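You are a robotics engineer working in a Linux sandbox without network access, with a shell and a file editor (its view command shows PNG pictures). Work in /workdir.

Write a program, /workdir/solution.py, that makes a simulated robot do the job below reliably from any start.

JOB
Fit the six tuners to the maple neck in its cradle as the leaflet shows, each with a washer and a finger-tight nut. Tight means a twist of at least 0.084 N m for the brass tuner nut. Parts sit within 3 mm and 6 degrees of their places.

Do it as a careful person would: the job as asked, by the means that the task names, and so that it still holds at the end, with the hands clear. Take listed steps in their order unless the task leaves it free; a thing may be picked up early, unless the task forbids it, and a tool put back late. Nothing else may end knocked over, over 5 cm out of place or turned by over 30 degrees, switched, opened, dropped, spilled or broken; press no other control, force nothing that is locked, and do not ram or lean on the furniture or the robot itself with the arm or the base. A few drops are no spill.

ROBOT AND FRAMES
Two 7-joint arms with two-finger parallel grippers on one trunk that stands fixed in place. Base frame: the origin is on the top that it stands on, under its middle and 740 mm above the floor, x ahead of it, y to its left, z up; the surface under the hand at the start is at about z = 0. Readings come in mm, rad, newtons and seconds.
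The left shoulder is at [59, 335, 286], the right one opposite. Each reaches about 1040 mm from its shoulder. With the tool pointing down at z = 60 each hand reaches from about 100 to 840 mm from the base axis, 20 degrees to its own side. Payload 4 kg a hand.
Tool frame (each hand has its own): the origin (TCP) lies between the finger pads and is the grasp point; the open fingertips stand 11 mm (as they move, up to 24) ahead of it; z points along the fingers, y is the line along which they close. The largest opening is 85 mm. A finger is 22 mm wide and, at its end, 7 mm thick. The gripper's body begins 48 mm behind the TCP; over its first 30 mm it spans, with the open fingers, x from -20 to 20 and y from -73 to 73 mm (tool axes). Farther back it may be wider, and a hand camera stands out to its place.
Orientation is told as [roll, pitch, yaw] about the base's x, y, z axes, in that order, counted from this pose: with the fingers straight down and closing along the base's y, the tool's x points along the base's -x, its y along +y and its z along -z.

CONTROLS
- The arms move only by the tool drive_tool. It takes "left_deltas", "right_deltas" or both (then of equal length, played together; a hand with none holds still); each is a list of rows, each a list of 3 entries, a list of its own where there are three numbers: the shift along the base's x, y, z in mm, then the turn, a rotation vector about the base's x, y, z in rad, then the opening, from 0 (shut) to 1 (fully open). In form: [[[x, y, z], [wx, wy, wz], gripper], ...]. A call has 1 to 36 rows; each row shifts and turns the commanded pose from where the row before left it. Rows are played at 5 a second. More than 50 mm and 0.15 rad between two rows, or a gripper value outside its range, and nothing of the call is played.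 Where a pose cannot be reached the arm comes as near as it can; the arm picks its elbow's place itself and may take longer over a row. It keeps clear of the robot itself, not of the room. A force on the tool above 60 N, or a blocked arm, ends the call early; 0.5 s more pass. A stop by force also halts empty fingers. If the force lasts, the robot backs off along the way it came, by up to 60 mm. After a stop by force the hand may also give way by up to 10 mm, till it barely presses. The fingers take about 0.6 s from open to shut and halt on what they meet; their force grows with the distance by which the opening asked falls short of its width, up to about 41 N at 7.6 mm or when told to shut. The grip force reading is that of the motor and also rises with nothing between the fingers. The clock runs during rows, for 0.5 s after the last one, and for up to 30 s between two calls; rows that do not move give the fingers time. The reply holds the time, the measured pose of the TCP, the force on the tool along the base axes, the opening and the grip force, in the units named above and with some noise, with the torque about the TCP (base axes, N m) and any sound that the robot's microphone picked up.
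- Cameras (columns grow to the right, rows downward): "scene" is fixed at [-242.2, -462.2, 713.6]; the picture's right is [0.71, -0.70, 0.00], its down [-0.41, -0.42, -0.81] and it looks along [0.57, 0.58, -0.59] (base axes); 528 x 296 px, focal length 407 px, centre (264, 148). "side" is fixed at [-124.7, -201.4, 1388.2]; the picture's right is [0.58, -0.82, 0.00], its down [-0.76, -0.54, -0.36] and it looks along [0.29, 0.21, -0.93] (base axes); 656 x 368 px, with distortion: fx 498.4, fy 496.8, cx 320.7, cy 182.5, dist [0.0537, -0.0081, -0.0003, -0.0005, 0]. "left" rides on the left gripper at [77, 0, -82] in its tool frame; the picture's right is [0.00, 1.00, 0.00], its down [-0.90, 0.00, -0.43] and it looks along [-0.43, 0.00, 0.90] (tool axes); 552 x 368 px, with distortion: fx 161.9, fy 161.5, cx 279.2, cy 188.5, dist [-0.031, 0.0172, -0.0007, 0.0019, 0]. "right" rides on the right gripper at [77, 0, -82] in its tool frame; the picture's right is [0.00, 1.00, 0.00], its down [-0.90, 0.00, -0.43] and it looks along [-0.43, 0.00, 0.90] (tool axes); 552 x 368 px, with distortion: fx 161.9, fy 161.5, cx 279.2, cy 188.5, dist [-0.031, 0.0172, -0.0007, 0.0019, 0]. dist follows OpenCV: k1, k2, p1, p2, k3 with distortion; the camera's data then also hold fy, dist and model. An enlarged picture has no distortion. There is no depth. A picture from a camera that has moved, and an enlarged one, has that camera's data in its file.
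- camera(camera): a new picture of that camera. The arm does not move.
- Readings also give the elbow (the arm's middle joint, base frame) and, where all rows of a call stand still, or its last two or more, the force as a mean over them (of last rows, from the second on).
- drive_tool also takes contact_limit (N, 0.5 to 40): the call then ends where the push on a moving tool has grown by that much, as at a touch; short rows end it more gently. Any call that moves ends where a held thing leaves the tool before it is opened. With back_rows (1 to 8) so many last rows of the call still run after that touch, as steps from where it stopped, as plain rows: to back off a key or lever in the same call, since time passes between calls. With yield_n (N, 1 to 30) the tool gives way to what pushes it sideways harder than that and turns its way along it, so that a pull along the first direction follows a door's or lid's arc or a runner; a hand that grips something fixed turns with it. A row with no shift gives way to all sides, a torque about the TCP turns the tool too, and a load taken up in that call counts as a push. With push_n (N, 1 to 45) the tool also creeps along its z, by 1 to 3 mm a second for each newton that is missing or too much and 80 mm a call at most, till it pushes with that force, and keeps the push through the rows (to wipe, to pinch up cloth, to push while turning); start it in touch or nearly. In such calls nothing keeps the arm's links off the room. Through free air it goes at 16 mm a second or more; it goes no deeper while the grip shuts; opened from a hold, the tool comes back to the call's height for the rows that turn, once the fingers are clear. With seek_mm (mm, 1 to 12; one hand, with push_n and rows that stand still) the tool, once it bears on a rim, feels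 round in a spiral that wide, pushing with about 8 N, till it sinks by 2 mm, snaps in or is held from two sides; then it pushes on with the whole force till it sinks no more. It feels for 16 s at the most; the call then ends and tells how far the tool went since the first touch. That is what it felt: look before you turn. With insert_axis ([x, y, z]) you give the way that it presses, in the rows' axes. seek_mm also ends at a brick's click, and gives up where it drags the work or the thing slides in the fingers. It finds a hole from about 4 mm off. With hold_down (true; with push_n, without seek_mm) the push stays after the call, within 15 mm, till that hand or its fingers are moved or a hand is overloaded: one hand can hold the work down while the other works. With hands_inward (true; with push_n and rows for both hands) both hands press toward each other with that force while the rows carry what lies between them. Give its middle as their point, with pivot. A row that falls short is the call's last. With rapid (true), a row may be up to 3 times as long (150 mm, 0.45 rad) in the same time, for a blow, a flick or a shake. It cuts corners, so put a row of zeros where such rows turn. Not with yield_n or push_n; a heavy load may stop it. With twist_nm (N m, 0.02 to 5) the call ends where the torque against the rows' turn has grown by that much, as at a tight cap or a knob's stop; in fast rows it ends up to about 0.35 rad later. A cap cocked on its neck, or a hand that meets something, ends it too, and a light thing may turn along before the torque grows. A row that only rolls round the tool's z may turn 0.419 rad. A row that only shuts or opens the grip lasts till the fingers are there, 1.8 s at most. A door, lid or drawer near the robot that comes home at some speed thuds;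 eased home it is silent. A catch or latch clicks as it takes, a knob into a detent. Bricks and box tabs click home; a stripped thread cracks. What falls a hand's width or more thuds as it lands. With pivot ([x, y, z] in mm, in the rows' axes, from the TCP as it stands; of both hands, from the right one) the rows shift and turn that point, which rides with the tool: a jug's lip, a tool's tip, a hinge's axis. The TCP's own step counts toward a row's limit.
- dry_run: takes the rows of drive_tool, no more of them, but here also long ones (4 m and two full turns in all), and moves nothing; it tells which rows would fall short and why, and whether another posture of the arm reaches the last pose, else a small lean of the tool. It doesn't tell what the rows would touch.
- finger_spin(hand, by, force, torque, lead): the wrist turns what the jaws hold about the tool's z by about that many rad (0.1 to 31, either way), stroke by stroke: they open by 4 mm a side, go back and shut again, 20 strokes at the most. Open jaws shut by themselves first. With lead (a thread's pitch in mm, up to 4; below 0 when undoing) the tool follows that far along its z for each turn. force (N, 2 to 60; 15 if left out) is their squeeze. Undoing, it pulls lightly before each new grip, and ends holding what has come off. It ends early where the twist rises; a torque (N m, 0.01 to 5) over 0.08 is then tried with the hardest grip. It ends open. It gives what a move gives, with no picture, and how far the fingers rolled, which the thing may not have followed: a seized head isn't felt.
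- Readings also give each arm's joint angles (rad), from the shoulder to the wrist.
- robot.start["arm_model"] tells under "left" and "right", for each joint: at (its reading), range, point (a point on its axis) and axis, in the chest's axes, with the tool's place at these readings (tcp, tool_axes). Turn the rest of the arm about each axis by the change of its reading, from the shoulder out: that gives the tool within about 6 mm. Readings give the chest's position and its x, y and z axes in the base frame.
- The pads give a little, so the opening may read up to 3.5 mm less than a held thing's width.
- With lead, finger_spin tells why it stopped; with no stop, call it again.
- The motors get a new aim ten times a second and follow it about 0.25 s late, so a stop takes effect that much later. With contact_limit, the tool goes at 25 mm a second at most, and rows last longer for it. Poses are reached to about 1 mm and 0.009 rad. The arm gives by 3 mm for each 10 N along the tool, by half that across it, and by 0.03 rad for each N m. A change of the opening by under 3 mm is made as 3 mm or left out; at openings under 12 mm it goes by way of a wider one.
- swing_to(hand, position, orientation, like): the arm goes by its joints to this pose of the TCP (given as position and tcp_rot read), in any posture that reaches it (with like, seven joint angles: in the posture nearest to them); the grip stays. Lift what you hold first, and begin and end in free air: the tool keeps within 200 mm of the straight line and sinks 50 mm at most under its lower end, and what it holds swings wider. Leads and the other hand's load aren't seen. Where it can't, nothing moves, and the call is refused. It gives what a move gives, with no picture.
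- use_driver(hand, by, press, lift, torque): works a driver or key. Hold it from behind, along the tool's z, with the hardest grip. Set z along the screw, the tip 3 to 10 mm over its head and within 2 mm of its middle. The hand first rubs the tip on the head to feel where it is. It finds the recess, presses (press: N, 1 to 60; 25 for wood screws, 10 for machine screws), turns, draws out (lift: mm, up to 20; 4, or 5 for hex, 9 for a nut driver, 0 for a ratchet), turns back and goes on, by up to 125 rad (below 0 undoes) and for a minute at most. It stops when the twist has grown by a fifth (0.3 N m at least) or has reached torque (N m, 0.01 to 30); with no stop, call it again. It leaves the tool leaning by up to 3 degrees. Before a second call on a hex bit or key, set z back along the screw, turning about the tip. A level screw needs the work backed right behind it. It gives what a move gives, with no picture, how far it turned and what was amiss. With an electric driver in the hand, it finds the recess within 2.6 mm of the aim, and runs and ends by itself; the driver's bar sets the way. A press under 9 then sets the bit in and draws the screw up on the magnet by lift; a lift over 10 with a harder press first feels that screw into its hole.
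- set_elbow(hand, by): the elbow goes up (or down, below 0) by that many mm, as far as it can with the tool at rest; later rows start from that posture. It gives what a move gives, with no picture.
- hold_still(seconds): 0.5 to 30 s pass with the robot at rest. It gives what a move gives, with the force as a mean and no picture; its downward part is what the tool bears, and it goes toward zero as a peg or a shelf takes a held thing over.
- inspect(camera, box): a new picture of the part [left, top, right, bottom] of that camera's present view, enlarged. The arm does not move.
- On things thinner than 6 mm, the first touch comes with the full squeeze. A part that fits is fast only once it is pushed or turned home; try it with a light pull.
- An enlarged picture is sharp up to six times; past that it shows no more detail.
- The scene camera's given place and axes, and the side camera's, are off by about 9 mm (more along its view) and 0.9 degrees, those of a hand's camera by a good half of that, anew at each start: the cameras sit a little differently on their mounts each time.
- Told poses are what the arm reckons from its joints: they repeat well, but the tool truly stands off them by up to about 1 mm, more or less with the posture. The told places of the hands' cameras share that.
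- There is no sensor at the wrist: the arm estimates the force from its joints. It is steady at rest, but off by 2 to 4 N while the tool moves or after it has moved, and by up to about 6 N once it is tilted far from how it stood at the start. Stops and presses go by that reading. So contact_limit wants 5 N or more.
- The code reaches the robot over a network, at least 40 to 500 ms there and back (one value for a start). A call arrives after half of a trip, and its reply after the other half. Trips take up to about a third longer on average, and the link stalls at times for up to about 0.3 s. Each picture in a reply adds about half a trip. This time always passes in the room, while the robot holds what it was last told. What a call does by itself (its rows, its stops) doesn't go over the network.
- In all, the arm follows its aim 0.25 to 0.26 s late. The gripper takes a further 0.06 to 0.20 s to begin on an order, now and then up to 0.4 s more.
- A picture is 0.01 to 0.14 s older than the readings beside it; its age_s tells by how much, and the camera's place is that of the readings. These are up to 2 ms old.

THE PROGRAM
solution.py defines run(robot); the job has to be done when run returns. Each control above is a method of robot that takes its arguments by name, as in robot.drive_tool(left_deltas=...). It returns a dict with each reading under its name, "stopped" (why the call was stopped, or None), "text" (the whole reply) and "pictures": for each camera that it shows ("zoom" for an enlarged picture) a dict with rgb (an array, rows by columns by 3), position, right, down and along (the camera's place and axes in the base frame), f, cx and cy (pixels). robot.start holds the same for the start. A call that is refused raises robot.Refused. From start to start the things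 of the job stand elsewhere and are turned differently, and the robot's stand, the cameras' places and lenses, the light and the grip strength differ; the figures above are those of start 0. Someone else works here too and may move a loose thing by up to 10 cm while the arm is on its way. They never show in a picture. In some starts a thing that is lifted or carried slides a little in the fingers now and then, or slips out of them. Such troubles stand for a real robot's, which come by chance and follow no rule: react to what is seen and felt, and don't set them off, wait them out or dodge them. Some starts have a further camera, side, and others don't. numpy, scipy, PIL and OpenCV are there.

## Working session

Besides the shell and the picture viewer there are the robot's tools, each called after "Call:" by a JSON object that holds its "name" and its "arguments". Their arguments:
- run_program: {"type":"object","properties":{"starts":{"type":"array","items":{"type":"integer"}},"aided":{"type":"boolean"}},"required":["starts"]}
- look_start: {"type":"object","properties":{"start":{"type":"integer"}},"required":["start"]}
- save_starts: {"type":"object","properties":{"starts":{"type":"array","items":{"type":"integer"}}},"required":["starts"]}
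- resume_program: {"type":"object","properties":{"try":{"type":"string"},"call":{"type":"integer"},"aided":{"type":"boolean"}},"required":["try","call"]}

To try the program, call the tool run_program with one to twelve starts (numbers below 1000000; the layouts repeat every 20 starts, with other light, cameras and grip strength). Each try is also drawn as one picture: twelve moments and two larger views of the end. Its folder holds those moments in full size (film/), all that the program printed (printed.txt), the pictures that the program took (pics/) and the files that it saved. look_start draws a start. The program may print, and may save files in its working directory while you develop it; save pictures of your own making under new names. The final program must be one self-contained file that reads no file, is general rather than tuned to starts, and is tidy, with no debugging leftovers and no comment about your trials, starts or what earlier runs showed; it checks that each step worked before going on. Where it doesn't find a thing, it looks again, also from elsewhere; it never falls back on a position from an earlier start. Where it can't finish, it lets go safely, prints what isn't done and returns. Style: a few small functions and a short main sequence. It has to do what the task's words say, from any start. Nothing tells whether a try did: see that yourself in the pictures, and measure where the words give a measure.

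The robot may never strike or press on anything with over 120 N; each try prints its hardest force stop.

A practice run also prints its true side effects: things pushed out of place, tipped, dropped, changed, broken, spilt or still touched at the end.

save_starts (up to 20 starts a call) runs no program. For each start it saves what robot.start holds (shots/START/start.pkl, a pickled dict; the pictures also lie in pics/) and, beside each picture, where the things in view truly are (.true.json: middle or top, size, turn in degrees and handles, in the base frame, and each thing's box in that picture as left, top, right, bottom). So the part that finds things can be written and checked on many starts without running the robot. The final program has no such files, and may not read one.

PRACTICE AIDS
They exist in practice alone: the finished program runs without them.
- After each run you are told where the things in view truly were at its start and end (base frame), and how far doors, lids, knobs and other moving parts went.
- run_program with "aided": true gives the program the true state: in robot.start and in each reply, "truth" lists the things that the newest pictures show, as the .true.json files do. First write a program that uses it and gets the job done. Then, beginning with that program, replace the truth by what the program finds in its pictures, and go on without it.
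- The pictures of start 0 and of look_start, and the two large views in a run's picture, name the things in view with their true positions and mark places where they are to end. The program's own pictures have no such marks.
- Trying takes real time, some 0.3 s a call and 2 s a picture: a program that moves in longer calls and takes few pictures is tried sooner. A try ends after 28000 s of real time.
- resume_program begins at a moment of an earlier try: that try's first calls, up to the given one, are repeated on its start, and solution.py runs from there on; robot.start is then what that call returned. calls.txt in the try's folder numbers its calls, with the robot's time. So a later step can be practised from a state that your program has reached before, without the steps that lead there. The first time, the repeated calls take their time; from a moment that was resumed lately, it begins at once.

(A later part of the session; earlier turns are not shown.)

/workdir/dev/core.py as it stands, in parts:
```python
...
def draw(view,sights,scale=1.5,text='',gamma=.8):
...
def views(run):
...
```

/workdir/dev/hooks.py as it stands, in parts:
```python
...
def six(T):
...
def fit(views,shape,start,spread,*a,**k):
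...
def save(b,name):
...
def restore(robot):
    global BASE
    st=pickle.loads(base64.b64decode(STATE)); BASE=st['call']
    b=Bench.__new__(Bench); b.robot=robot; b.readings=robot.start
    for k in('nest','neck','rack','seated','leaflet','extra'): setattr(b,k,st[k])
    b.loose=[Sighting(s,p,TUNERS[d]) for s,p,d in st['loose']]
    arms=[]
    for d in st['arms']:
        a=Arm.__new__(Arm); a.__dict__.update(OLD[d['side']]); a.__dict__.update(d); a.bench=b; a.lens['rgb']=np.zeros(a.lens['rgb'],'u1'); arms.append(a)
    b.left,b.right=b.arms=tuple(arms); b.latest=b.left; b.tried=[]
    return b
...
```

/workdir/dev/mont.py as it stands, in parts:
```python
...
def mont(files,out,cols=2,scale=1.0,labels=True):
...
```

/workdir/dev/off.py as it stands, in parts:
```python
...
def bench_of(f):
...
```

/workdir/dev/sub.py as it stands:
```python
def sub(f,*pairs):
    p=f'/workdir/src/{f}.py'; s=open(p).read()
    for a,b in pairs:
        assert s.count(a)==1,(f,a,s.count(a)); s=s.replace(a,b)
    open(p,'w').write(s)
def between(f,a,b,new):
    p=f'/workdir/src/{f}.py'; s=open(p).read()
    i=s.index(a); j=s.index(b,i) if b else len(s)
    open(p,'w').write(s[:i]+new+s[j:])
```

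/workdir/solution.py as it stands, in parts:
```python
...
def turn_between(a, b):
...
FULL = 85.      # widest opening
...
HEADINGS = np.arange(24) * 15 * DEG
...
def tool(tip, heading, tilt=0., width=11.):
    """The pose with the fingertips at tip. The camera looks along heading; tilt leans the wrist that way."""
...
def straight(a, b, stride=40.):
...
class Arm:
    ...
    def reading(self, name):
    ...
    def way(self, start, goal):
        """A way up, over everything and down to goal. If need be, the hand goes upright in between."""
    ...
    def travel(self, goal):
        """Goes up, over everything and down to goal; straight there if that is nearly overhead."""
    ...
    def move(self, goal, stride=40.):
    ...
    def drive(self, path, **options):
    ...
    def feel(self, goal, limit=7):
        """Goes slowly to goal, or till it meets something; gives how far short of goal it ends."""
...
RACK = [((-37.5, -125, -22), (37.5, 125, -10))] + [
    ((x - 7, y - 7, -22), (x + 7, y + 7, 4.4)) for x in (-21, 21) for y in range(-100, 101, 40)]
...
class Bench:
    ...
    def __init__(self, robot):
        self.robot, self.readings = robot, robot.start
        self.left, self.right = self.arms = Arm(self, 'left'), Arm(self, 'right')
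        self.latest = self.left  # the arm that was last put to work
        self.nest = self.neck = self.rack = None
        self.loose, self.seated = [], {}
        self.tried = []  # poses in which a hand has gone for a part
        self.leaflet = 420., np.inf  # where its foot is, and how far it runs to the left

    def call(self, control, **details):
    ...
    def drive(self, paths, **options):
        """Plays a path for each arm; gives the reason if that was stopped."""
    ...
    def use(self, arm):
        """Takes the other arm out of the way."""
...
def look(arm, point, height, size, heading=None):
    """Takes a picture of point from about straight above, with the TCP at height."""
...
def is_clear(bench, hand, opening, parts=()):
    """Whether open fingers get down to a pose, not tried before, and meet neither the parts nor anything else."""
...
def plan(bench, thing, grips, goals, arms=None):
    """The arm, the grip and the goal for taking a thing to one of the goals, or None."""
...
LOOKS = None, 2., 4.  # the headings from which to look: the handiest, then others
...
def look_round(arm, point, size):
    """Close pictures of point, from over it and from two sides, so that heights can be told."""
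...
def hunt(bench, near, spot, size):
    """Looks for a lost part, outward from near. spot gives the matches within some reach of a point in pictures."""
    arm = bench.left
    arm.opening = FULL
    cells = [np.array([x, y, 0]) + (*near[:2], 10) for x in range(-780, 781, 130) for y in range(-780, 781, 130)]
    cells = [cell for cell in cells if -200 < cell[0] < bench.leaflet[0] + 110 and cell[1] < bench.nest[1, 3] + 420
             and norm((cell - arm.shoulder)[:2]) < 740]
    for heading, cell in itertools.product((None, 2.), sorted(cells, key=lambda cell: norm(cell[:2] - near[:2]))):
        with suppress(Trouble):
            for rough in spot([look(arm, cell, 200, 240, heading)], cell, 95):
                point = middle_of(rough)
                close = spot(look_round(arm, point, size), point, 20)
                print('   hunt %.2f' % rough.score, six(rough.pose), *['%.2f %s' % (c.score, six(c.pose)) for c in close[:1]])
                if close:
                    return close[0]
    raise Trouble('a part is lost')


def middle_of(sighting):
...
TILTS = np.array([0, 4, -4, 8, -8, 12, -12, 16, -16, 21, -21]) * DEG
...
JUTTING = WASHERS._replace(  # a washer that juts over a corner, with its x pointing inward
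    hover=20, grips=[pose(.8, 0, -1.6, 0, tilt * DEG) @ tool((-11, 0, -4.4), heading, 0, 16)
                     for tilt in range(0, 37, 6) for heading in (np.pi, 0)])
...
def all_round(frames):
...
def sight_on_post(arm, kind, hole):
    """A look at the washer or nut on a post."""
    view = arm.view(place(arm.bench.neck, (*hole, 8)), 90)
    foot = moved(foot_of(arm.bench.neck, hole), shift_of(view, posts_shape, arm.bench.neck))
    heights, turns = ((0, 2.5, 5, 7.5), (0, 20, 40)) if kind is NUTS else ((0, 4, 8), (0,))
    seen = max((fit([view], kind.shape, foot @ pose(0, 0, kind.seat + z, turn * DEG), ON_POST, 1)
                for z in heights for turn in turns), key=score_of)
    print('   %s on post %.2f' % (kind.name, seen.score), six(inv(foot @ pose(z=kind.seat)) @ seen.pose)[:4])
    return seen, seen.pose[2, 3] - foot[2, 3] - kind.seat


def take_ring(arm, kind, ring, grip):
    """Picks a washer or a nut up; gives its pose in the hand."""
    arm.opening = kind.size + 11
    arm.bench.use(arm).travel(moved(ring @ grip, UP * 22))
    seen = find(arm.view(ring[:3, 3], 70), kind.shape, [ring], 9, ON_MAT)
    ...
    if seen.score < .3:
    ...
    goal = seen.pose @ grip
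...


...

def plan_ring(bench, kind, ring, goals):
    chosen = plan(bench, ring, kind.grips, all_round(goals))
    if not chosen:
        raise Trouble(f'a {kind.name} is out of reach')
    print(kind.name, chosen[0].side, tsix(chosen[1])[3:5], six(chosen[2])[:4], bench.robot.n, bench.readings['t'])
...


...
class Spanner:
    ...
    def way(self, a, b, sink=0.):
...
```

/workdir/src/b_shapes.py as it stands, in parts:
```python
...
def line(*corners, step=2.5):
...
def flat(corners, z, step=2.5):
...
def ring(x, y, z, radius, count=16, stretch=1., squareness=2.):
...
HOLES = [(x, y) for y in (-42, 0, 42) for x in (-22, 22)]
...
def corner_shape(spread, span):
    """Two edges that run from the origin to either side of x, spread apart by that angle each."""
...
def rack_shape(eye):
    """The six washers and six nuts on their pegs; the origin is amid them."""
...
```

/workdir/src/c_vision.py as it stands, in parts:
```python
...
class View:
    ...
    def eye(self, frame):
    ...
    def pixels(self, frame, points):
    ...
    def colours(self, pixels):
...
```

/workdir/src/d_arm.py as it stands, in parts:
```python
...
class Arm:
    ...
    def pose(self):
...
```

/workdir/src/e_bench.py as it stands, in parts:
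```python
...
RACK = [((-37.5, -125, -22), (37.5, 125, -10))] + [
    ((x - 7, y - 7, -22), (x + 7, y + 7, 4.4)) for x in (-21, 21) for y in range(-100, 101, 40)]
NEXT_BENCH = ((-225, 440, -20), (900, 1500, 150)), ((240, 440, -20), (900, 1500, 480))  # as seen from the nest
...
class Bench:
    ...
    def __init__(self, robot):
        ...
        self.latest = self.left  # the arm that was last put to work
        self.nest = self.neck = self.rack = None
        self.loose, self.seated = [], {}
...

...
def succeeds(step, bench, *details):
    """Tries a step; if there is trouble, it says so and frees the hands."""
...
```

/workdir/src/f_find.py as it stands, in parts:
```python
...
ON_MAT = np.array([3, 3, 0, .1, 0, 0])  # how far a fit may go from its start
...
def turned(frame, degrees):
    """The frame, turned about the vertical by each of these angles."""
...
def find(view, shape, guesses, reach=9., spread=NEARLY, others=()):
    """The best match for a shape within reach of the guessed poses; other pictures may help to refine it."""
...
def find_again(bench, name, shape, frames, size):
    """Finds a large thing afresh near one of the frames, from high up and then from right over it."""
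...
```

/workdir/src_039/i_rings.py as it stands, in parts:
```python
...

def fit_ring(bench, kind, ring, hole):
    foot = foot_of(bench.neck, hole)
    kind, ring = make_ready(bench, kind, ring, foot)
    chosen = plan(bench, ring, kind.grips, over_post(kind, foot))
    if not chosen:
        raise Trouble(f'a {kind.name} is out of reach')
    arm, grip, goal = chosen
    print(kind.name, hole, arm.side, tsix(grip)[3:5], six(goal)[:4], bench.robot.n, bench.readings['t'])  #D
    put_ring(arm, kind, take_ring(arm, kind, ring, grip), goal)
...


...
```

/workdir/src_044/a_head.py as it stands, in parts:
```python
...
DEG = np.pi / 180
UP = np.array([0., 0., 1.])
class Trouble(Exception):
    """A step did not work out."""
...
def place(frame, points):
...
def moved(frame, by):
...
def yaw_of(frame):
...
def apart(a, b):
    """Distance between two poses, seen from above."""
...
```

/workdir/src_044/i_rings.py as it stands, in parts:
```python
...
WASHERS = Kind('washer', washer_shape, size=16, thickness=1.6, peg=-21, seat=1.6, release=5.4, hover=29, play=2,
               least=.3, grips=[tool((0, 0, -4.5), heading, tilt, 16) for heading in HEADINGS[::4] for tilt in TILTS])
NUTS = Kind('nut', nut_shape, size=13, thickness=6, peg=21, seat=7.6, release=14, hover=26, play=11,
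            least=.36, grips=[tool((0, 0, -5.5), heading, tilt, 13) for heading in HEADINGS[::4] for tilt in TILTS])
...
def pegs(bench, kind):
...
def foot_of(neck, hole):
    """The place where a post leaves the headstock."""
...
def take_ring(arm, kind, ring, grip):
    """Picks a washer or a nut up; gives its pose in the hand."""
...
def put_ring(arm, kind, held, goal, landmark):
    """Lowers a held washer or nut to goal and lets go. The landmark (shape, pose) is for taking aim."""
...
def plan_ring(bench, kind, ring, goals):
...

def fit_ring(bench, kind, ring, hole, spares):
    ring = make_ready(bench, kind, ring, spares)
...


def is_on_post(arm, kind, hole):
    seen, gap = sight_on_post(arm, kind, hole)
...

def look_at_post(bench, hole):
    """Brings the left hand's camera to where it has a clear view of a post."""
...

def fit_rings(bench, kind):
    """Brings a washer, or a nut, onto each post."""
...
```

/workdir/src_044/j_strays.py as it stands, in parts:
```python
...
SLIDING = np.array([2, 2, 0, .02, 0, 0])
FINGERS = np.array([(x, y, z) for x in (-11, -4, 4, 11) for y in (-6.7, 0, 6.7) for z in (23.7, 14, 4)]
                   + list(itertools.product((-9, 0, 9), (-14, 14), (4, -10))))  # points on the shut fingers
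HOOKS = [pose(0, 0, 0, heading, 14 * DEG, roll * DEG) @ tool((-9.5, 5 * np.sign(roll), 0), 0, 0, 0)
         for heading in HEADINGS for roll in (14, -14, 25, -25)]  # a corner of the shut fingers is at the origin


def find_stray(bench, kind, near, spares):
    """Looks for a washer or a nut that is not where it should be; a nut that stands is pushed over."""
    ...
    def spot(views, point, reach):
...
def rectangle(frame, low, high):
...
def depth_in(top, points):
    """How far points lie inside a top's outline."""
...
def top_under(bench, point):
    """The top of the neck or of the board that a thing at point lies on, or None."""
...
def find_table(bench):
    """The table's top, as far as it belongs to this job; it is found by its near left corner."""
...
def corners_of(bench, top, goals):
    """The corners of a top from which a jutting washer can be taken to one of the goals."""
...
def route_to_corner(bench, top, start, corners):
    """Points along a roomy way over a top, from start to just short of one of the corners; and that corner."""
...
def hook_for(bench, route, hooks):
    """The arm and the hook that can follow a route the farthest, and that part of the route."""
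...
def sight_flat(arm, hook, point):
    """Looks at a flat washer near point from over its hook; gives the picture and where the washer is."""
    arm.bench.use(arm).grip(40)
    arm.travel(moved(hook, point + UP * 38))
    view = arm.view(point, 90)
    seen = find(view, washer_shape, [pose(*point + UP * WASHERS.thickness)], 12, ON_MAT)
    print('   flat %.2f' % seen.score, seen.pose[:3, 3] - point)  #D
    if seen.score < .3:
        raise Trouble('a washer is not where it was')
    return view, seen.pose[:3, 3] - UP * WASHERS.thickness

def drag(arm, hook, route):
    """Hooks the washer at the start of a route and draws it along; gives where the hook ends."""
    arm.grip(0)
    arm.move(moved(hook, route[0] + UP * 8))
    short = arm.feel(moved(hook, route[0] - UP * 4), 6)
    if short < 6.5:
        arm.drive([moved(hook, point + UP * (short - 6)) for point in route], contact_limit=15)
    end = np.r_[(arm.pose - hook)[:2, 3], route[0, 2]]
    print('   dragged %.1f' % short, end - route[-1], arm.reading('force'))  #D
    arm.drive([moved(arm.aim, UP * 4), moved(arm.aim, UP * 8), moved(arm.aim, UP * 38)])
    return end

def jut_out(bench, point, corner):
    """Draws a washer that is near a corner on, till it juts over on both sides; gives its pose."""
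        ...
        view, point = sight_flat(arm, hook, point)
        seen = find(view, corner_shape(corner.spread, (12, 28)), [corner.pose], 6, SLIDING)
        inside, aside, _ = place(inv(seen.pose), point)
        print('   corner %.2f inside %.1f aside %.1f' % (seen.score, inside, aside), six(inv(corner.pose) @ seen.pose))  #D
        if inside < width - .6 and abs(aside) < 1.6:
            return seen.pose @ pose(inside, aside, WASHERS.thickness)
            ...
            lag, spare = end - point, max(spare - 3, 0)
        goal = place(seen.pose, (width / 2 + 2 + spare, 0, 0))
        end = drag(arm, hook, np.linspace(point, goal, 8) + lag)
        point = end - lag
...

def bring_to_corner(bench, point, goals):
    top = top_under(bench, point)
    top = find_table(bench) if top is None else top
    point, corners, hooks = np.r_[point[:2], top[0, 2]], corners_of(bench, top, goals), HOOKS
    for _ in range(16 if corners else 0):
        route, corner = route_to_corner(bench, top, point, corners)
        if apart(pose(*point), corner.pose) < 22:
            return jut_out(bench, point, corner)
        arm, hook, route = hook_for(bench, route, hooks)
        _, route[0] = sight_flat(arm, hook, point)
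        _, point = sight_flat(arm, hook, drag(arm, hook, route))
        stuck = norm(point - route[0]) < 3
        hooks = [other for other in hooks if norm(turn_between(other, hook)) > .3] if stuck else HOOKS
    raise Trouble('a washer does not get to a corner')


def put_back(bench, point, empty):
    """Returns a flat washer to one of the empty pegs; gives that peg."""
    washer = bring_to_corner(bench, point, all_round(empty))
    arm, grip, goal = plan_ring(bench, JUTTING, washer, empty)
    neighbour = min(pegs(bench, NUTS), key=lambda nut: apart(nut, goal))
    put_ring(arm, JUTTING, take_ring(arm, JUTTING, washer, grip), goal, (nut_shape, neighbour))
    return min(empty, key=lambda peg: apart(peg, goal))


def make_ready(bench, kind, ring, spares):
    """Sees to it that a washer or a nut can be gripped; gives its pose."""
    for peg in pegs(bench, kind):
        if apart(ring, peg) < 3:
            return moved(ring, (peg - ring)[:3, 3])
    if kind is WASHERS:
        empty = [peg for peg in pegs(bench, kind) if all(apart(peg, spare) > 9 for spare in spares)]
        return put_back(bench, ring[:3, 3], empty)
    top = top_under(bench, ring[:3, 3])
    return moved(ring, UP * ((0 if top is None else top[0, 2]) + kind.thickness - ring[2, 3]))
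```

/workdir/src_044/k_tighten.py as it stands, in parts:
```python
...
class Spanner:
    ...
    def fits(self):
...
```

View /workdir/view/a.png

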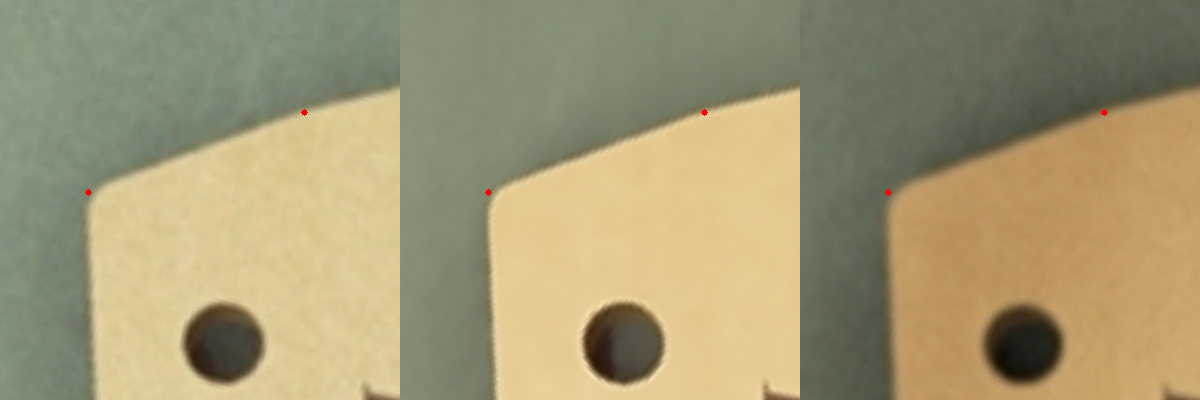

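```bash
cd /workdir/dev; cat > t58.py <<'E'
from off import *
def flatten(v,frame,xs,ys,k):
    g=np.stack(np.meshgrid(np.arange(*xs,1/k),np.arange(*ys,1/k)[::-1],0.),-1)[:,:,0]
    return (np.clip(np.exp(v.colours(v.pixels(frame,g)))-20,0,255).astype('u1'))[...,::-1].copy()
b,st=bench_of('/workdir/runs/039_start8/state_fit_washers.pkl'); V=views('039_start8')
c=[v for v in V if v.n>st['call'] and v.fits and v.fits[0][3]=='nut_shape' and abs(v.fits[0][1][2,3]-26)<1]
for v in c[1:5]:
    R=moved(b.rack,(v.fits[0][1]-min(pegs(b,NUTS),key=lambda p:apart(p,v.fits[0][1])))[:3,3]); res={}
    for name,rs,zs in (('sh',np.arange(4.2,6.6,.2),np.arange(-3,0,.5)),('tip',np.arange(2.4,4,.2),np.arange(0,4.1,.5))):
        sc=[(fit([v],lambda eye:np.concatenate([ring(-21,y,z,r,14) for y in range(-100,101,40)]+[ring(21,y,z,r,14) for y in range(-100,101,40)]),R,np.array([1,1,0,0,0,0])).score,round(r,1),z) for r in rs for z in zs]
        res[name]=np.array(max(sc))
    print(v.n,res)
ims=[]
for run in ('039_start8','039_start10','043_start6'):
    V=views(run); c=[(v,f) for v in V for f in v.fits if f[3]=='rack_shape' and f[0]>.7][-1]; v,f=c
    im=flatten(v,f[1]@pose(z=-10),(-50,50),(-140,140),3); cv2.rectangle(im,(int(12.5*3),45),(int(87.5*3),265*3),(0,0,255),1); ims.append(np.rot90(im).copy()); print(v.eye(f[1]))
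mont(ims,'/workdir/view/a.png',1,1)
E
python3 t58.py
```

```text
409 {'sh': array([ 0.21,  5.  , -1.5 ]), 'tip': array([0.32, 2.8 , 1.5 ])}
427 {'sh': array([ 0.23,  5.6 , -1.  ]), 'tip': array([0.29, 3.  , 2.  ])}
448 {'sh': array([ 0.23,  5.6 , -2.  ]), 'tip': array([0.31, 3.6 , 0.  ])}
467 {'sh': array([ 0.23,  5.6 , -2.  ]), 'tip': array([0.26, 3.6 , 1.5 ])}
[  1.74   0.61 284.16]
[  0.78   0.77 277.5 ]
[ -0.45  -0.81 281.66]
```

View /workdir/view/a.png

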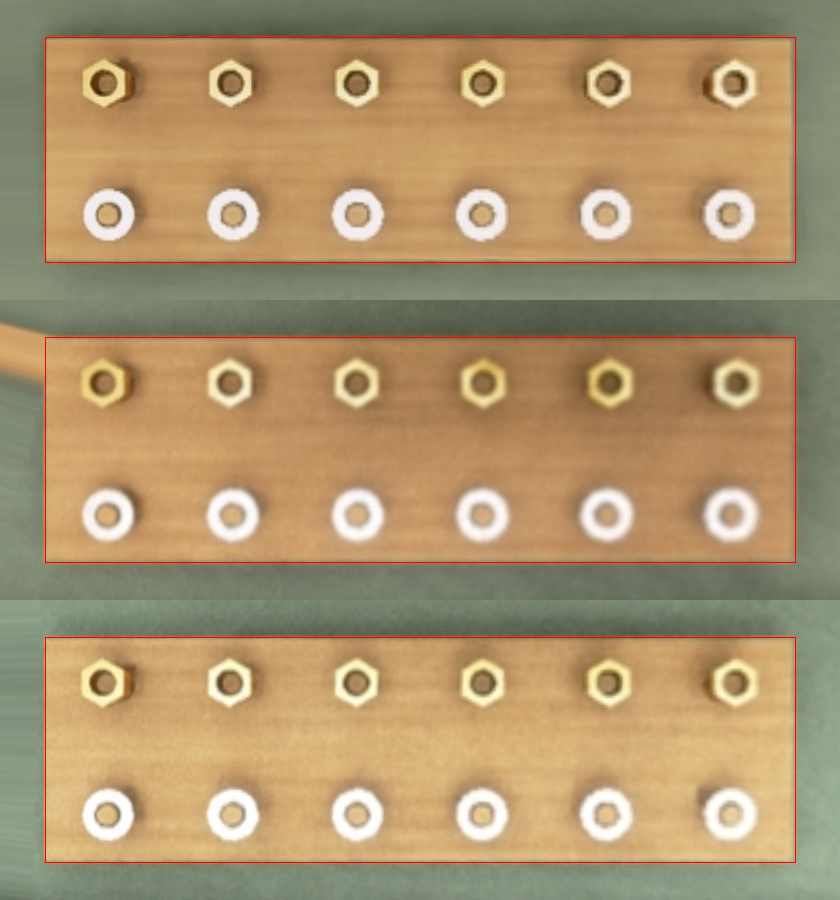

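```bash
cd /workdir/dev; cp -r ../src ../src_045; python3 - <<'E'
from sub import *
between('b_shapes',"def corner_shape(","def rack_shape(",'''def corner_shape(spread, span, thickness=0.):
    """A board's corner at the origin. Its sides run to either side of x, off it by the angle spread."""
    def shape(eye):
        sides = [pose(yaw=way * spread)[:3, :2] * (1, way) for way in (-1, 1)]
        return np.concatenate([line(*np.outer(span, side[:, 0]) + UP * z, step=span[1] / 30) for side in sides
                               for z in ((0, -thickness) if eye @ side[:, 1] > 0 else (0,))])
    return shape


def board_shape(eye):
    """The rim of the rack's board."""
    return flat([(-37.5, -125), (37.5, -125), (37.5, 125), (-37.5, 125), (-37.5, -125)], -10, 4)


''')
E
cat > t59.py <<'E'
from off import *
ims=[]
for run in ('043_start6','043_start13','043_start0','043_start1','043_start4'):
    for v in views(run):
        for f in v.fits:
            if f[3]=='corner_shape' and len(f[2])<50:
                z=f[4][2,3]; sp=54*DEG if z>30 else 45*DEG
                c=f[4]
                if z>30:
                    N=pickle.load(open(f'/workdir/runs/{run}/state_fit_neck.pkl','rb'))['neck']; c=pose(*place(N,(-39,61,0)),yaw_of(c))
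                s=find(v,corner_shape(sp,(6,28),min(z,14.5)),[c],5,SLIDING)
                print(run,v.n,round(z),'old %.2f'%f[0],six(inv(c)@f[1])[:2],'new %.2f'%s.score,six(inv(c)@s.pose)[:2])
                if z>1: ims.append(draw(v,[s],.7))
mont(ims[:9],'/workdir/view/a.png',3,1)
E
python3 t59.py
```

```text
043_start6 268 40 old 0.63 [1.51 3.21] new 0.59 [1.51 3.12]
043_start6 276 40 old 0.79 [-3.53  3.95] new 0.80 [-0.65 -0.1 ]
043_start6 285 40 old 0.85 [-4.12  4.86] new 0.74 [-0.92  0.38]
043_start13 341 12 old 0.22 [-0.12 -0.54] new 0.17 [ 0.01 -0.54]
043_start13 554 0 old 0.69 [ 0.11 -0.16] new 0.63 [ 0.11 -0.11]
043_start13 562 0 old 0.66 [ 0.21 -0.22] new 0.51 [1.44 1.  ]
043_start13 570 0 old 0.65 [0.12 0.19] new 0.57 [-3.69 -3.61]
043_start13 949 0 old 0.69 [ 0.43 -0.25] new 0.73 [ 0.02 -0.67]
043_start13 957 0 old 0.68 [-0.1  0.1] new 0.59 [-1.24 -1.01]
043_start13 966 0 old 0.66 [-0.18 -0.09] new 0.52 [-3.19 -3.23]
043_start13 974 0 old 0.61 [ 0.16 -0.55] new 0.55 [-3.09 -3.93]
043_start0 348 0 old 0.83 [-0.08 -0.2 ] new 0.65 [-0.04 -0.1 ]
043_start0 356 0 old 0.81 [0.42 0.25] new 0.76 [0.43 0.54]
043_start0 364 0 old 0.83 [0.16 0.19] new 0.60 [ 0.09 -0.12]
043_start1 273 12 old 0.31 [0.23 0.23] new 0.13 [ 3.83 -3.29]
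043_start1 280 12 old 0.19 [-0.45  0.54] new 0.14 [-1.93 -1.04]
043_start1 288 12 old 0.17 [-0.93  0.47] new 0.10 [3.1  4.56]
043_start1 296 12 old 0.15 [-0.63  0.15] new 0.13 [-4.71 -1.92]
043_start1 304 12 old 0.20 [-0.1   1.08] new 0.12 [3.53 4.93]
043_start1 312 12 old 0.18 [-0.28  0.76] new 0.09 [2.5  4.11]
043_start1 320 12 old 0.09 [0.35 0.68] new 0.13 [2.19 2.71]
043_start1 452 12 old 0.05 [-1.25  1.69] new 0.07 [-4.19 -1.11]
043_start1 460 12 old 0.16 [-0.54  0.67] new 0.09 [3.69 4.89]
043_start1 468 12 old 0.13 [-0.9  1.3] new 0.08 [-4.26 -0.84]
043_start1 476 12 old 0.11 [0.14 0.85] new 0.10 [3.25 4.14]
043_start1 484 12 old 0.16 [-1.06  0.65] new 0.09 [1.14 2.52]
043_start1 492 12 old 0.20 [-0.65  0.56] new 0.13 [2.64 3.99]
043_start1 500 12 old 0.17 [-0.83  0.22] new 0.14 [4.21 1.52]
043_start1 1812 12 old 0.14 [-1.13  0.84] new 0.13 [ 3.1  -2.77]
043_start1 1819 12 old 0.25 [-0.32 -0.31] new 0.19 [ 2.68 -2.26]
043_start1 1826 12 old 0.19 [-0.48 -0.48] new 0.19 [ 2.41 -2.52]
043_start1 1833 12 old 0.28 [-0.03 -0.03] new 0.21 [ 2.   -1.95]
043_start1 1840 12 old 0.21 [-0.5 -0.5] new 0.14 [ 2.42 -2.88]
043_start1 1847 12 old 0.26 [-0.51 -0.51] new 0.18 [ 2.36 -2.58]
043_start1 1855 12 old 0.20 [-0.46 -0.45] new 0.17 [ 2.9  -3.02]
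043_start4 475 12 old 0.22 [0.69 0.11] new 0.19 [3.66 3.03]
043_start4 486 12 old 0.22 [0.57 0.07] new 0.27 [-2.28  2.95]
043_start4 494 12 old 0.22 [ 0.57 -0.34] new 0.14 [-2.79 -3.51]
043_start4 512 12 old 0.19 [ 0.18 -0.18] new 0.15 [ 3.09 -3.28]
043_start4 520 12 old 0.12 [0.53 0.23] new 0.28 [-0.04  1.08]
```

View /workdir/view/a.png

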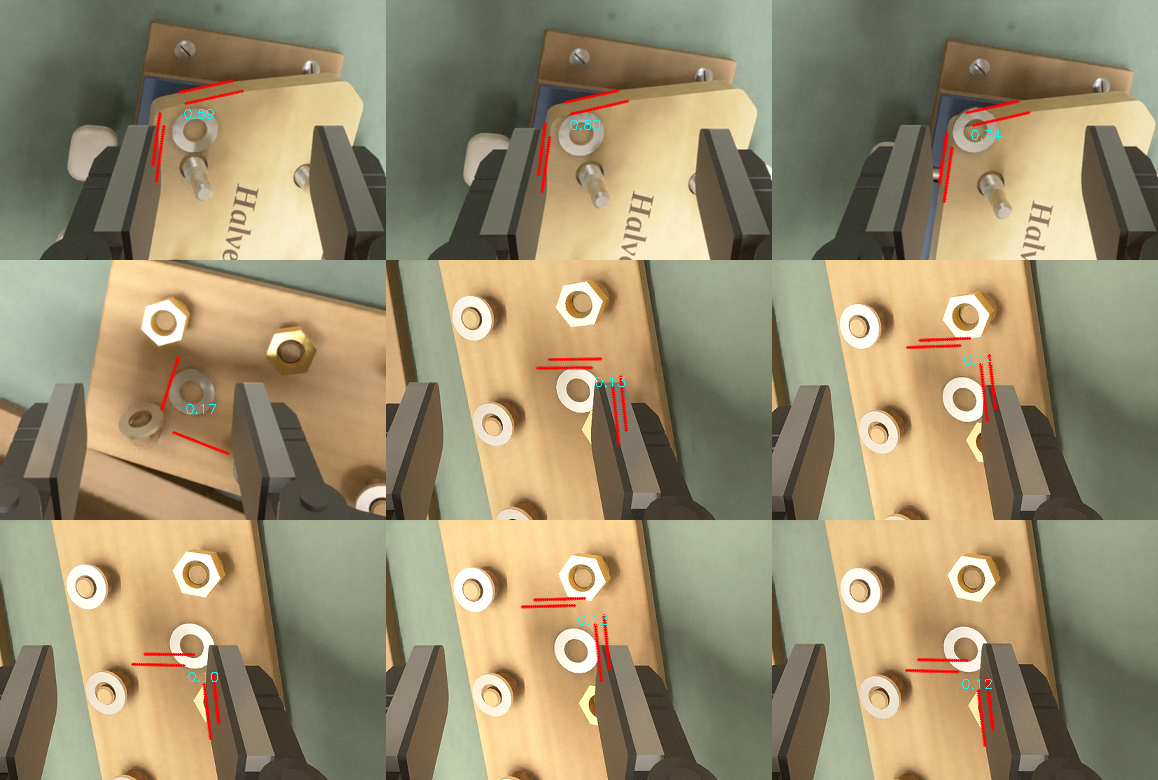

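```bash
cd /workdir/dev; cat > t60.py <<'E'
from off import *
ims=[]
for run,ns in (('043_start13',(554,570,966)),('043_start0',(364,))):
    for v in views(run):
        for f in v.fits:
            if f[3]=='corner_shape' and v.n in ns:
                S=[find(v,corner_shape(45*DEG,sp,t),[f[4]],5,SLIDING) for sp,t in (((12,28),0),((12,28),30),((6,28),30))]
                print(v.n,[('%.2f'%s.score,six(inv(f[4])@s.pose)[:2]) for s in S]); ims.append(draw(v,S[:1],.7))
mont(ims,'/workdir/view/a.png',2,1)
E
python3 t60.py
```

```text
554 [('0.70', array([ 0.11, -0.16])), ('0.70', array([ 0.11, -0.16])), ('0.63', array([ 0.11, -0.11]))]
570 [('0.64', array([0.13, 0.19])), ('0.64', array([0.13, 0.19])), ('0.57', array([-3.69, -3.61]))]
966 [('0.72', array([1.02, 1.03])), ('0.72', array([1.02, 1.03])), ('0.52', array([-3.19, -3.23]))]
364 [('0.80', array([0.16, 0.16])), ('0.81', array([0.41, 0.42])), ('0.69', array([0.43, 0.45]))]
```

View /workdir/view/a.png

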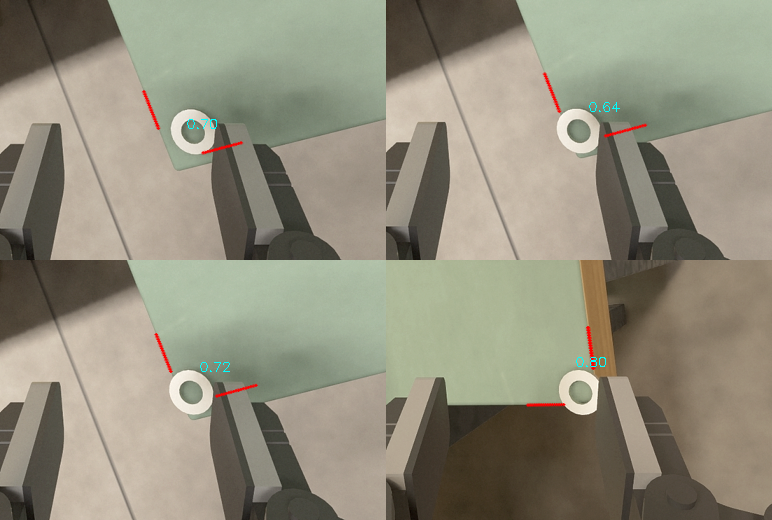

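```bash
cd /workdir/dev; python3 - <<'E'
from sub import *
sub('e_bench',("((x - 7, y - 7, -22), (x + 7, y + 7, 4.4))","((x - 7.5, y - 7.5, -22), (x + 7.5, y + 7.5, 4.4))"),
("self.nest = self.neck = self.rack = None","self.nest = self.neck = self.rack = self.table = None"))
between('i_rings',"def fit_ring(","def is_on_post(",'''def fit_ring(bench, kind, ring, hole):
    arm, grip, goal = plan_ring(bench, kind, ring, [foot_of(bench.neck, hole) @ pose(z=kind.release)])
    put_ring(arm, kind, take_ring(arm, kind, ring, grip), goal, (posts_shape, bench.neck))
    if not is_on_post(arm, kind, hole):
        raise Trouble(f'a {kind.name} is not to be seen on its post')


''')
between('i_rings',"def fit_rings(",None,'''def sight_rack(bench, kind):
    """Finds the rack afresh; gives the pegs that carry a washer, or a nut, and those that do not."""
    bench.rack = find_again(bench, 'rack', board_shape, [bench.rack], 330)
    view, full, empty = bench.left.view(bench.rack[:3, 3], 280), [], []
    for peg in pegs(bench, kind):
        seen = find(view, kind.shape, turned(peg, (0, 20, -20)), 3, ON_MAT)
        print('   peg %.2f' % seen.score, six(inv(peg) @ seen.pose)[:2])  #D
        (full if seen.score > .5 else empty).append(peg)
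    return full, empty


def fit_spares(bench, kind, bare, near):
    """Takes what is on the pegs to the bare posts, and strikes those off. If a part is missing, it comes first."""
    spares, empty = sight_rack(bench, kind)
    if len(spares) < len(bare):
        stray = find_stray(bench, kind, near, spares)
        if kind is WASHERS:
            return put_back(bench, stray[:3, 3], empty)
        spares = [moved(stray, UP * (top_under(bench, stray[:3, 3])[0, 2] + kind.thickness - stray[2, 3]))]
    for ring, hole in list(zip(spares, bare)):
        fit_ring(bench, kind, ring, hole)
        bare.remove(hole)


def fit_rings(bench, kind):
    """Brings a washer, or a nut, onto each post."""
    bare, near = list(HOLES), bench.neck[:3, 3]
    for _ in range(14):
        if not succeeds(fit_spares, bench, kind, bare, near):
            near = bench.latest.aim[:3, 3]
            bare = [hole for hole in HOLES if not is_on_post(look_at_post(bench, hole), kind, hole)]
        if not bare:
            return
    raise Trouble(f'a {kind.name} cannot be brought onto its post')
''')
E
grep -n "top_under\|find_table\|fit_washers\|fit_nuts\|a part is lost" ../src/*.py
```

```text
../src/f_find.py:115:    raise Trouble('a part is lost')
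../src/i_rings.py:148:        spares = [moved(stray, UP * (top_under(bench, stray[:3, 3])[0, 2] + kind.thickness - stray[2, 3]))]
../src/j_strays.py:72:def top_under(bench, point):
../src/j_strays.py:79:def find_table(bench):
../src/j_strays.py:190:    top = top_under(bench, point)
../src/j_strays.py:191:    top = find_table(bench) if top is None else top
../src/j_strays.py:222:    top = top_under(bench, ring[:3, 3])
../src/k_tighten.py:109:def fit_nuts(bench):
../src/m_main.py:19:             ('the washers', fit_washers), ('the nuts', fit_nuts), ('tightening the nuts', tighten_nuts)]
```

```bash
cd /workdir/dev; python3 - <<'E'
from sub import *
sub('e_bench',("self.nest = self.neck = self.rack = self.table = None","self.nest = self.neck = self.rack = self.table = None"),
("        self.tried = []  # poses in which a hand has gone for a part\n","        self.tried = []  # poses in which a hand has gone for a part\n        self.looks = list(LOOKS)  # those that have not yet failed to show a lost part\n"))
sub('f_find',
("""    for heading, cell in itertools.product((None, 2.), sorted(cells, key=lambda cell: norm(cell[:2] - near[:2]))):
        with suppress(Trouble):
            for rough in spot([look(arm, cell, 200, 240, heading)], cell, 95):
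                point = middle_of(rough)
                close = spot(look_round(arm, point, size), point, 20)
                print('   hunt %.2f' % rough.score, six(rough.pose), *['%.2f %s' % (c.score, six(c.pose)) for c in close[:1]])  #D
                if close:
                    return close[0]
""","""    while bench.looks:
        for cell in sorted(cells, key=lambda cell: norm(cell[:2] - near[:2])):
            with suppress(Trouble):
                for rough in spot([look(arm, cell, 200, 240, bench.looks[0])], cell, 95):
                    point = middle_of(rough)
                    close = spot(look_round(arm, point, size), point, 20)
                    print('   hunt %.2f' % rough.score, six(rough.pose), *['%.2f %s' % (c.score, six(c.pose)) for c in close[:1]])  #D
                    if close:
                        return close[0]
        bench.looks.pop(0)
"""))
sub('i_rings',
("""        stray = find_stray(bench, kind, near, spares)
        if kind is WASHERS:
            return put_back(bench, stray[:3, 3], empty)
        spares = [moved(stray, UP * (top_under(bench, stray[:3, 3])[0, 2] + kind.thickness - stray[2, 3]))]
    for ring, hole in list(zip(spares, bare)):
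        fit_ring(bench, kind, ring, hole)
        bare.remove(hole)
""","""        kind, stray = make_ready(bench, kind, find_stray(bench, kind, near, spares), empty)
        spares = [stray]
    for ring, hole in list(zip(spares, bare)):
        fit_ring(bench, kind, ring, hole)
        bare.remove(hole)
"""),
("if kind is NUTS else ((0, 4, 8), (0,))","if kind.name == 'nut' else ((0, 4, 8), (0,))"))
sub('j_strays',
("""    arm.bench.use(arm).grip(40)
    arm.travel(moved(hook, point + UP * 38))
    view = arm.view(point, 90)
""","""    arm.bench.use(arm).grip(FULL)
    arm.travel(moved(hook, (*point[:2], HOOK_CLEAR)))
    view = arm.view(point, 100)
"""),
("""    arm.move(moved(hook, route[0] + UP * 8))
    short = arm.feel(moved(hook, route[0] - UP * 4), 6)
    if short < 6.5:
        arm.drive([moved(hook, point + UP * (short - 6)) for point in route], contact_limit=15)
    end = np.r_[(arm.pose - hook)[:2, 3], route[0, 2]]
    print('   dragged %.1f' % short, end - route[-1], arm.reading('force'))  #D
    arm.drive([moved(arm.aim, UP * 4), moved(arm.aim, UP * 8), moved(arm.aim, UP * 38)])
""","""    arm.drive(straight(arm.aim, moved(hook, route[0] + UP * 18), 6), contact_limit=10)
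    touch = arm.feel(moved(hook, route[0] - UP * 4), 8) - 4
    if touch < 2.5:
        stops = [moved(hook, point + UP * (touch - .8)) for point in route]  # any lower, it would draw the rack along
        arm.drive([step for a, b in zip([arm.aim] + stops, stops) for step in straight(a, b, 3)], contact_limit=15)
    end = np.r_[(arm.pose - hook)[:2, 3], route[0, 2]]
    print('   dragged %.1f' % touch, (end - route[-1])[:2], arm.reading('force'))  #D
    arm.drive([moved(arm.aim, UP * 4), moved(arm.aim, UP * 8), moved(hook, (*end[:2], HOOK_CLEAR))])
"""),
("""  # a corner of the shut fingers is at the origin
""","""  # a corner of the shut fingers is at the origin
HOOK_CLEAR = 74.  # with that corner so high, the fingers can open over everything
"""),
("corner_shape(corner.spread, (12, 28)), [corner.pose], 6, SLIDING)","corner_shape(corner.spread, (12, 34), min(point[2], 14.5)), [corner.pose], 5, SLIDING)"),
("        if inside < width - .6 and","        if seen.score < .3:\n            raise Trouble('a corner is not where it was')\n        if inside < width - .6 and"),
("(width / 2 + 2 + spare, 0, 0)","(width - 1.8 + spare, 0, 0)"),
("np.linspace(point, goal, 8) + lag","np.array([point, goal]) + lag"),
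)
between('j_strays',"def bring_to_corner(",None,'''def bring_to_corner(bench, point, goals):
    """Draws a flat washer, leg by leg, to a corner of the top that it lies on; gives its pose there."""
    hooks = HOOKS
    for _ in range(24):
        top = top_under(bench, point)
        if top is None:
            top = bench.table = find_table(bench) if bench.table is None else bench.table
        point, corners = np.r_[point[:2], top[0, 2]], corners_of(bench, top, goals)
        if not corners:
            break
        route, corner = route_to_corner(bench, top, point, corners)
        if apart(pose(*point), corner.pose) < 22:
            return jut_out(bench, point, corner)
        arm, hook, route = hook_for(bench, route[:20 if top is bench.table else 8], hooks)
        _, route[0] = sight_flat(arm, hook, point)
        _, point = sight_flat(arm, hook, drag(arm, hook, route))
        stuck = norm(point - route[0]) < 3
        hooks = [other for other in hooks if norm(turn_between(other, hook)) > .3] if stuck else HOOKS
        if depth_in(rectangle(bench.rack, *RACK[0]), point) > -20:
            sight_rack(bench, WASHERS)
    raise Trouble('a washer does not get to a corner')


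def put_back(bench, point, empty):
    """Returns a flat washer to one of the empty pegs; gives that peg."""
    washer = bring_to_corner(bench, point, all_round(empty))
    _, empty = sight_rack(bench, WASHERS)
    arm, grip, goal = plan_ring(bench, JUTTING, washer, empty)
    neighbour = min(pegs(bench, NUTS), key=lambda nut: apart(nut, goal))
    put_ring(arm, JUTTING, take_ring(arm, JUTTING, washer, grip), goal, (nut_shape, neighbour))
    return min(empty, key=lambda peg: apart(peg, goal))


def make_ready(bench, kind, ring, empty):
    """Sees to it that a stray washer or nut can be gripped; gives the grips for it, and its pose."""
    for peg in empty:
        if apart(ring, peg) < 3:
            return kind.grips, moved(ring, (peg - ring)[:3, 3])
    if kind is WASHERS:
        return kind.grips, put_back(bench, ring[:3, 3], empty)
    top = top_under(bench, ring[:3, 3])
    nut = moved(ring, UP * ((0 if top is None else top[0, 2]) + kind.thickness - ring[2, 3]))
    return [grip for grip in LOW_GRIPS if is_clear(bench, nut @ grip, kind.size + 9)], nut
''')
sub('j_strays',("HOOK_CLEAR = 74.","HOOK_CLEAR = 74."),
("FINGERS = np.array(","""LOW_GRIPS = [pose(yaw=heading) @ tool((-6 * np.sign(tilt), 0, 11 * abs(np.sin(tilt)) - 5.2), 0, tilt, NUTS.size)
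             for heading in HEADINGS[::4] for tilt in TILTS]  # for a nut on a flat top
FINGERS = np.array("""))
sub('i_rings',
("if kind.name == 'nut' else ((0, 4, 8), (0,))","if kind is NUTS else ((0, 4, 8), (0,))"),
("""    if len(spares) < len(bare):
        kind, stray = make_ready(bench, kind, find_stray(bench, kind, near, spares), empty)
        spares = [stray]
    for ring, hole in list(zip(spares, bare)):
        fit_ring(bench, kind, ring, hole)
""","""    rings = [(kind.grips, peg) for peg in spares]
    if len(spares) < len(bare):
        rings = [make_ready(bench, kind, find_stray(bench, kind, near, spares), empty)]
    for (grips, ring), hole in list(zip(rings, bare)):
        fit_ring(bench, kind, ring, grips, hole)
"""),
("""def fit_ring(bench, kind, ring, hole):
    arm, grip, goal = plan_ring(bench, kind, ring, [foot""","""def fit_ring(bench, kind, ring, grips, hole):
    arm, grip, goal = plan_ring(bench, kind, ring, grips, [foot"""),
("""def plan_ring(bench, kind, ring, goals):
    chosen = plan(bench, ring, kind.grips, all_round(goals))
    if not chosen:
""","""def plan_ring(bench, kind, ring, grips, goals):
    chosen = plan(bench, ring, grips, all_round(goals))
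    if not chosen:
        bench.tried.clear()
"""),
("""    arm.opening = kind.size + 11
""","""    arm.bench.tried.append(ring @ grip)
    arm.opening = kind.size + 11
"""))
sub('j_strays',("plan_ring(bench, JUTTING, washer, empty)","plan_ring(bench, JUTTING, washer, JUTTING.grips, empty)"),("kind.size + 9)], nut","kind.size + 11)], nut"))
sub('k_tighten',("""def fit_nuts(bench):
    fit_rings(bench, NUTS)


""",""))
sub('i_rings',("    raise Trouble(f'a {kind.name} cannot be brought onto its post')\n","""    raise Trouble(f'a {kind.name} cannot be brought onto its post')


def fit_washers(bench):
    fit_rings(bench, WASHERS)


def fit_nuts(bench):
    fit_rings(bench, NUTS)

"""))
E
sed -i 's/b.latest=b.left; b.tried=\[\]/b.latest=b.left; b.tried=[]; b.table=None; b.looks=list(LOOKS)/' hooks.py
cat > drop.py <<'E'
# lets some rings fall on purpose on their way to the post
DROPS={'washer':[1,0,1,0,0,0],'nut':[0,1,0,1,0,0]}; _put=put_ring; FRESH=[True]
_ready=make_ready
def make_ready(bench,kind,ring,empty):
    FRESH[0]=False; return _ready(bench,kind,ring,empty)
_sp=fit_spares
def fit_spares(*a): FRESH[0]=True; return _sp(*a)
def truth(b,name): 
    return [(d['centre'],d['tilt']) for d in b.readings.get('truth',[]) if name in d['name'] and 'tuner' in d['name']]
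def put_ring(arm,kind,held,goal,landmark):
    b=arm.bench
    if FRESH[0] and DROPS[kind.name] and DROPS[kind.name].pop(0):
        rng=np.random.default_rng(int(b.nest[0,3]*1000)+b.robot.n)
        path=arm.way(arm.aim,moved(goal@inv(held),UP*kind.hover))[:36]
        rows=arm.rows(path); k=rng.integers(1,len(rows)); rows=rows[:k+3]
        for r in rows[k:]: r[2]=40/85
        b.readings=b.robot.drive_tool(**{arm.side+'_deltas':rows}); arm.opening=40; arm.aim=arm.pose
        raise Trouble('dropped on purpose at %s'%place(inv(b.nest),path[k][:3,3]).round())
    _put(arm,kind,held,goal,landmark)
_stray=find_stray
def find_stray(b,kind,near,spares):
    save(b,'lost%d'%b.robot.n); r=_stray(b,kind,near,spares); print('stray',place(inv(b.nest),r[:3,3])[:2].round(),r[:3,3],[t for t in truth(b,kind.name) if norm(np.subtract(t[0],r[:3,3])[:2])<15]); return r
_hunt=hunt
def hunt(b,*a):
    b.looks=b.looks[:1]; return _hunt(b,*a)
_succ=succeeds; NF=[0]
def succeeds(step,b,*a):
    if NF[0]>9 or (b.nest is not None and not b.looks): raise RuntimeError('enough')
    r=_succ(step,b,*a); NF[0]+=not r; return r
def tighten_nuts(b): pass
E
cd ..; python3 dev/build.py dev/hooks.py dev/drop.py; python3 -c "import solution"; python3 -m pyflakes solution.py 2>/dev/null | head; sed -n '/^def hook_for/,/^def sight_flat/p' src/j_strays.py | head -5
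```

```text
def hook_for(bench, route, hooks):
    """The arm and the hook that can follow a route the farthest, and that part of the route."""
    options = []
    for hook in hooks:
        points = route[:, None] + place(hook, FINGERS)
```

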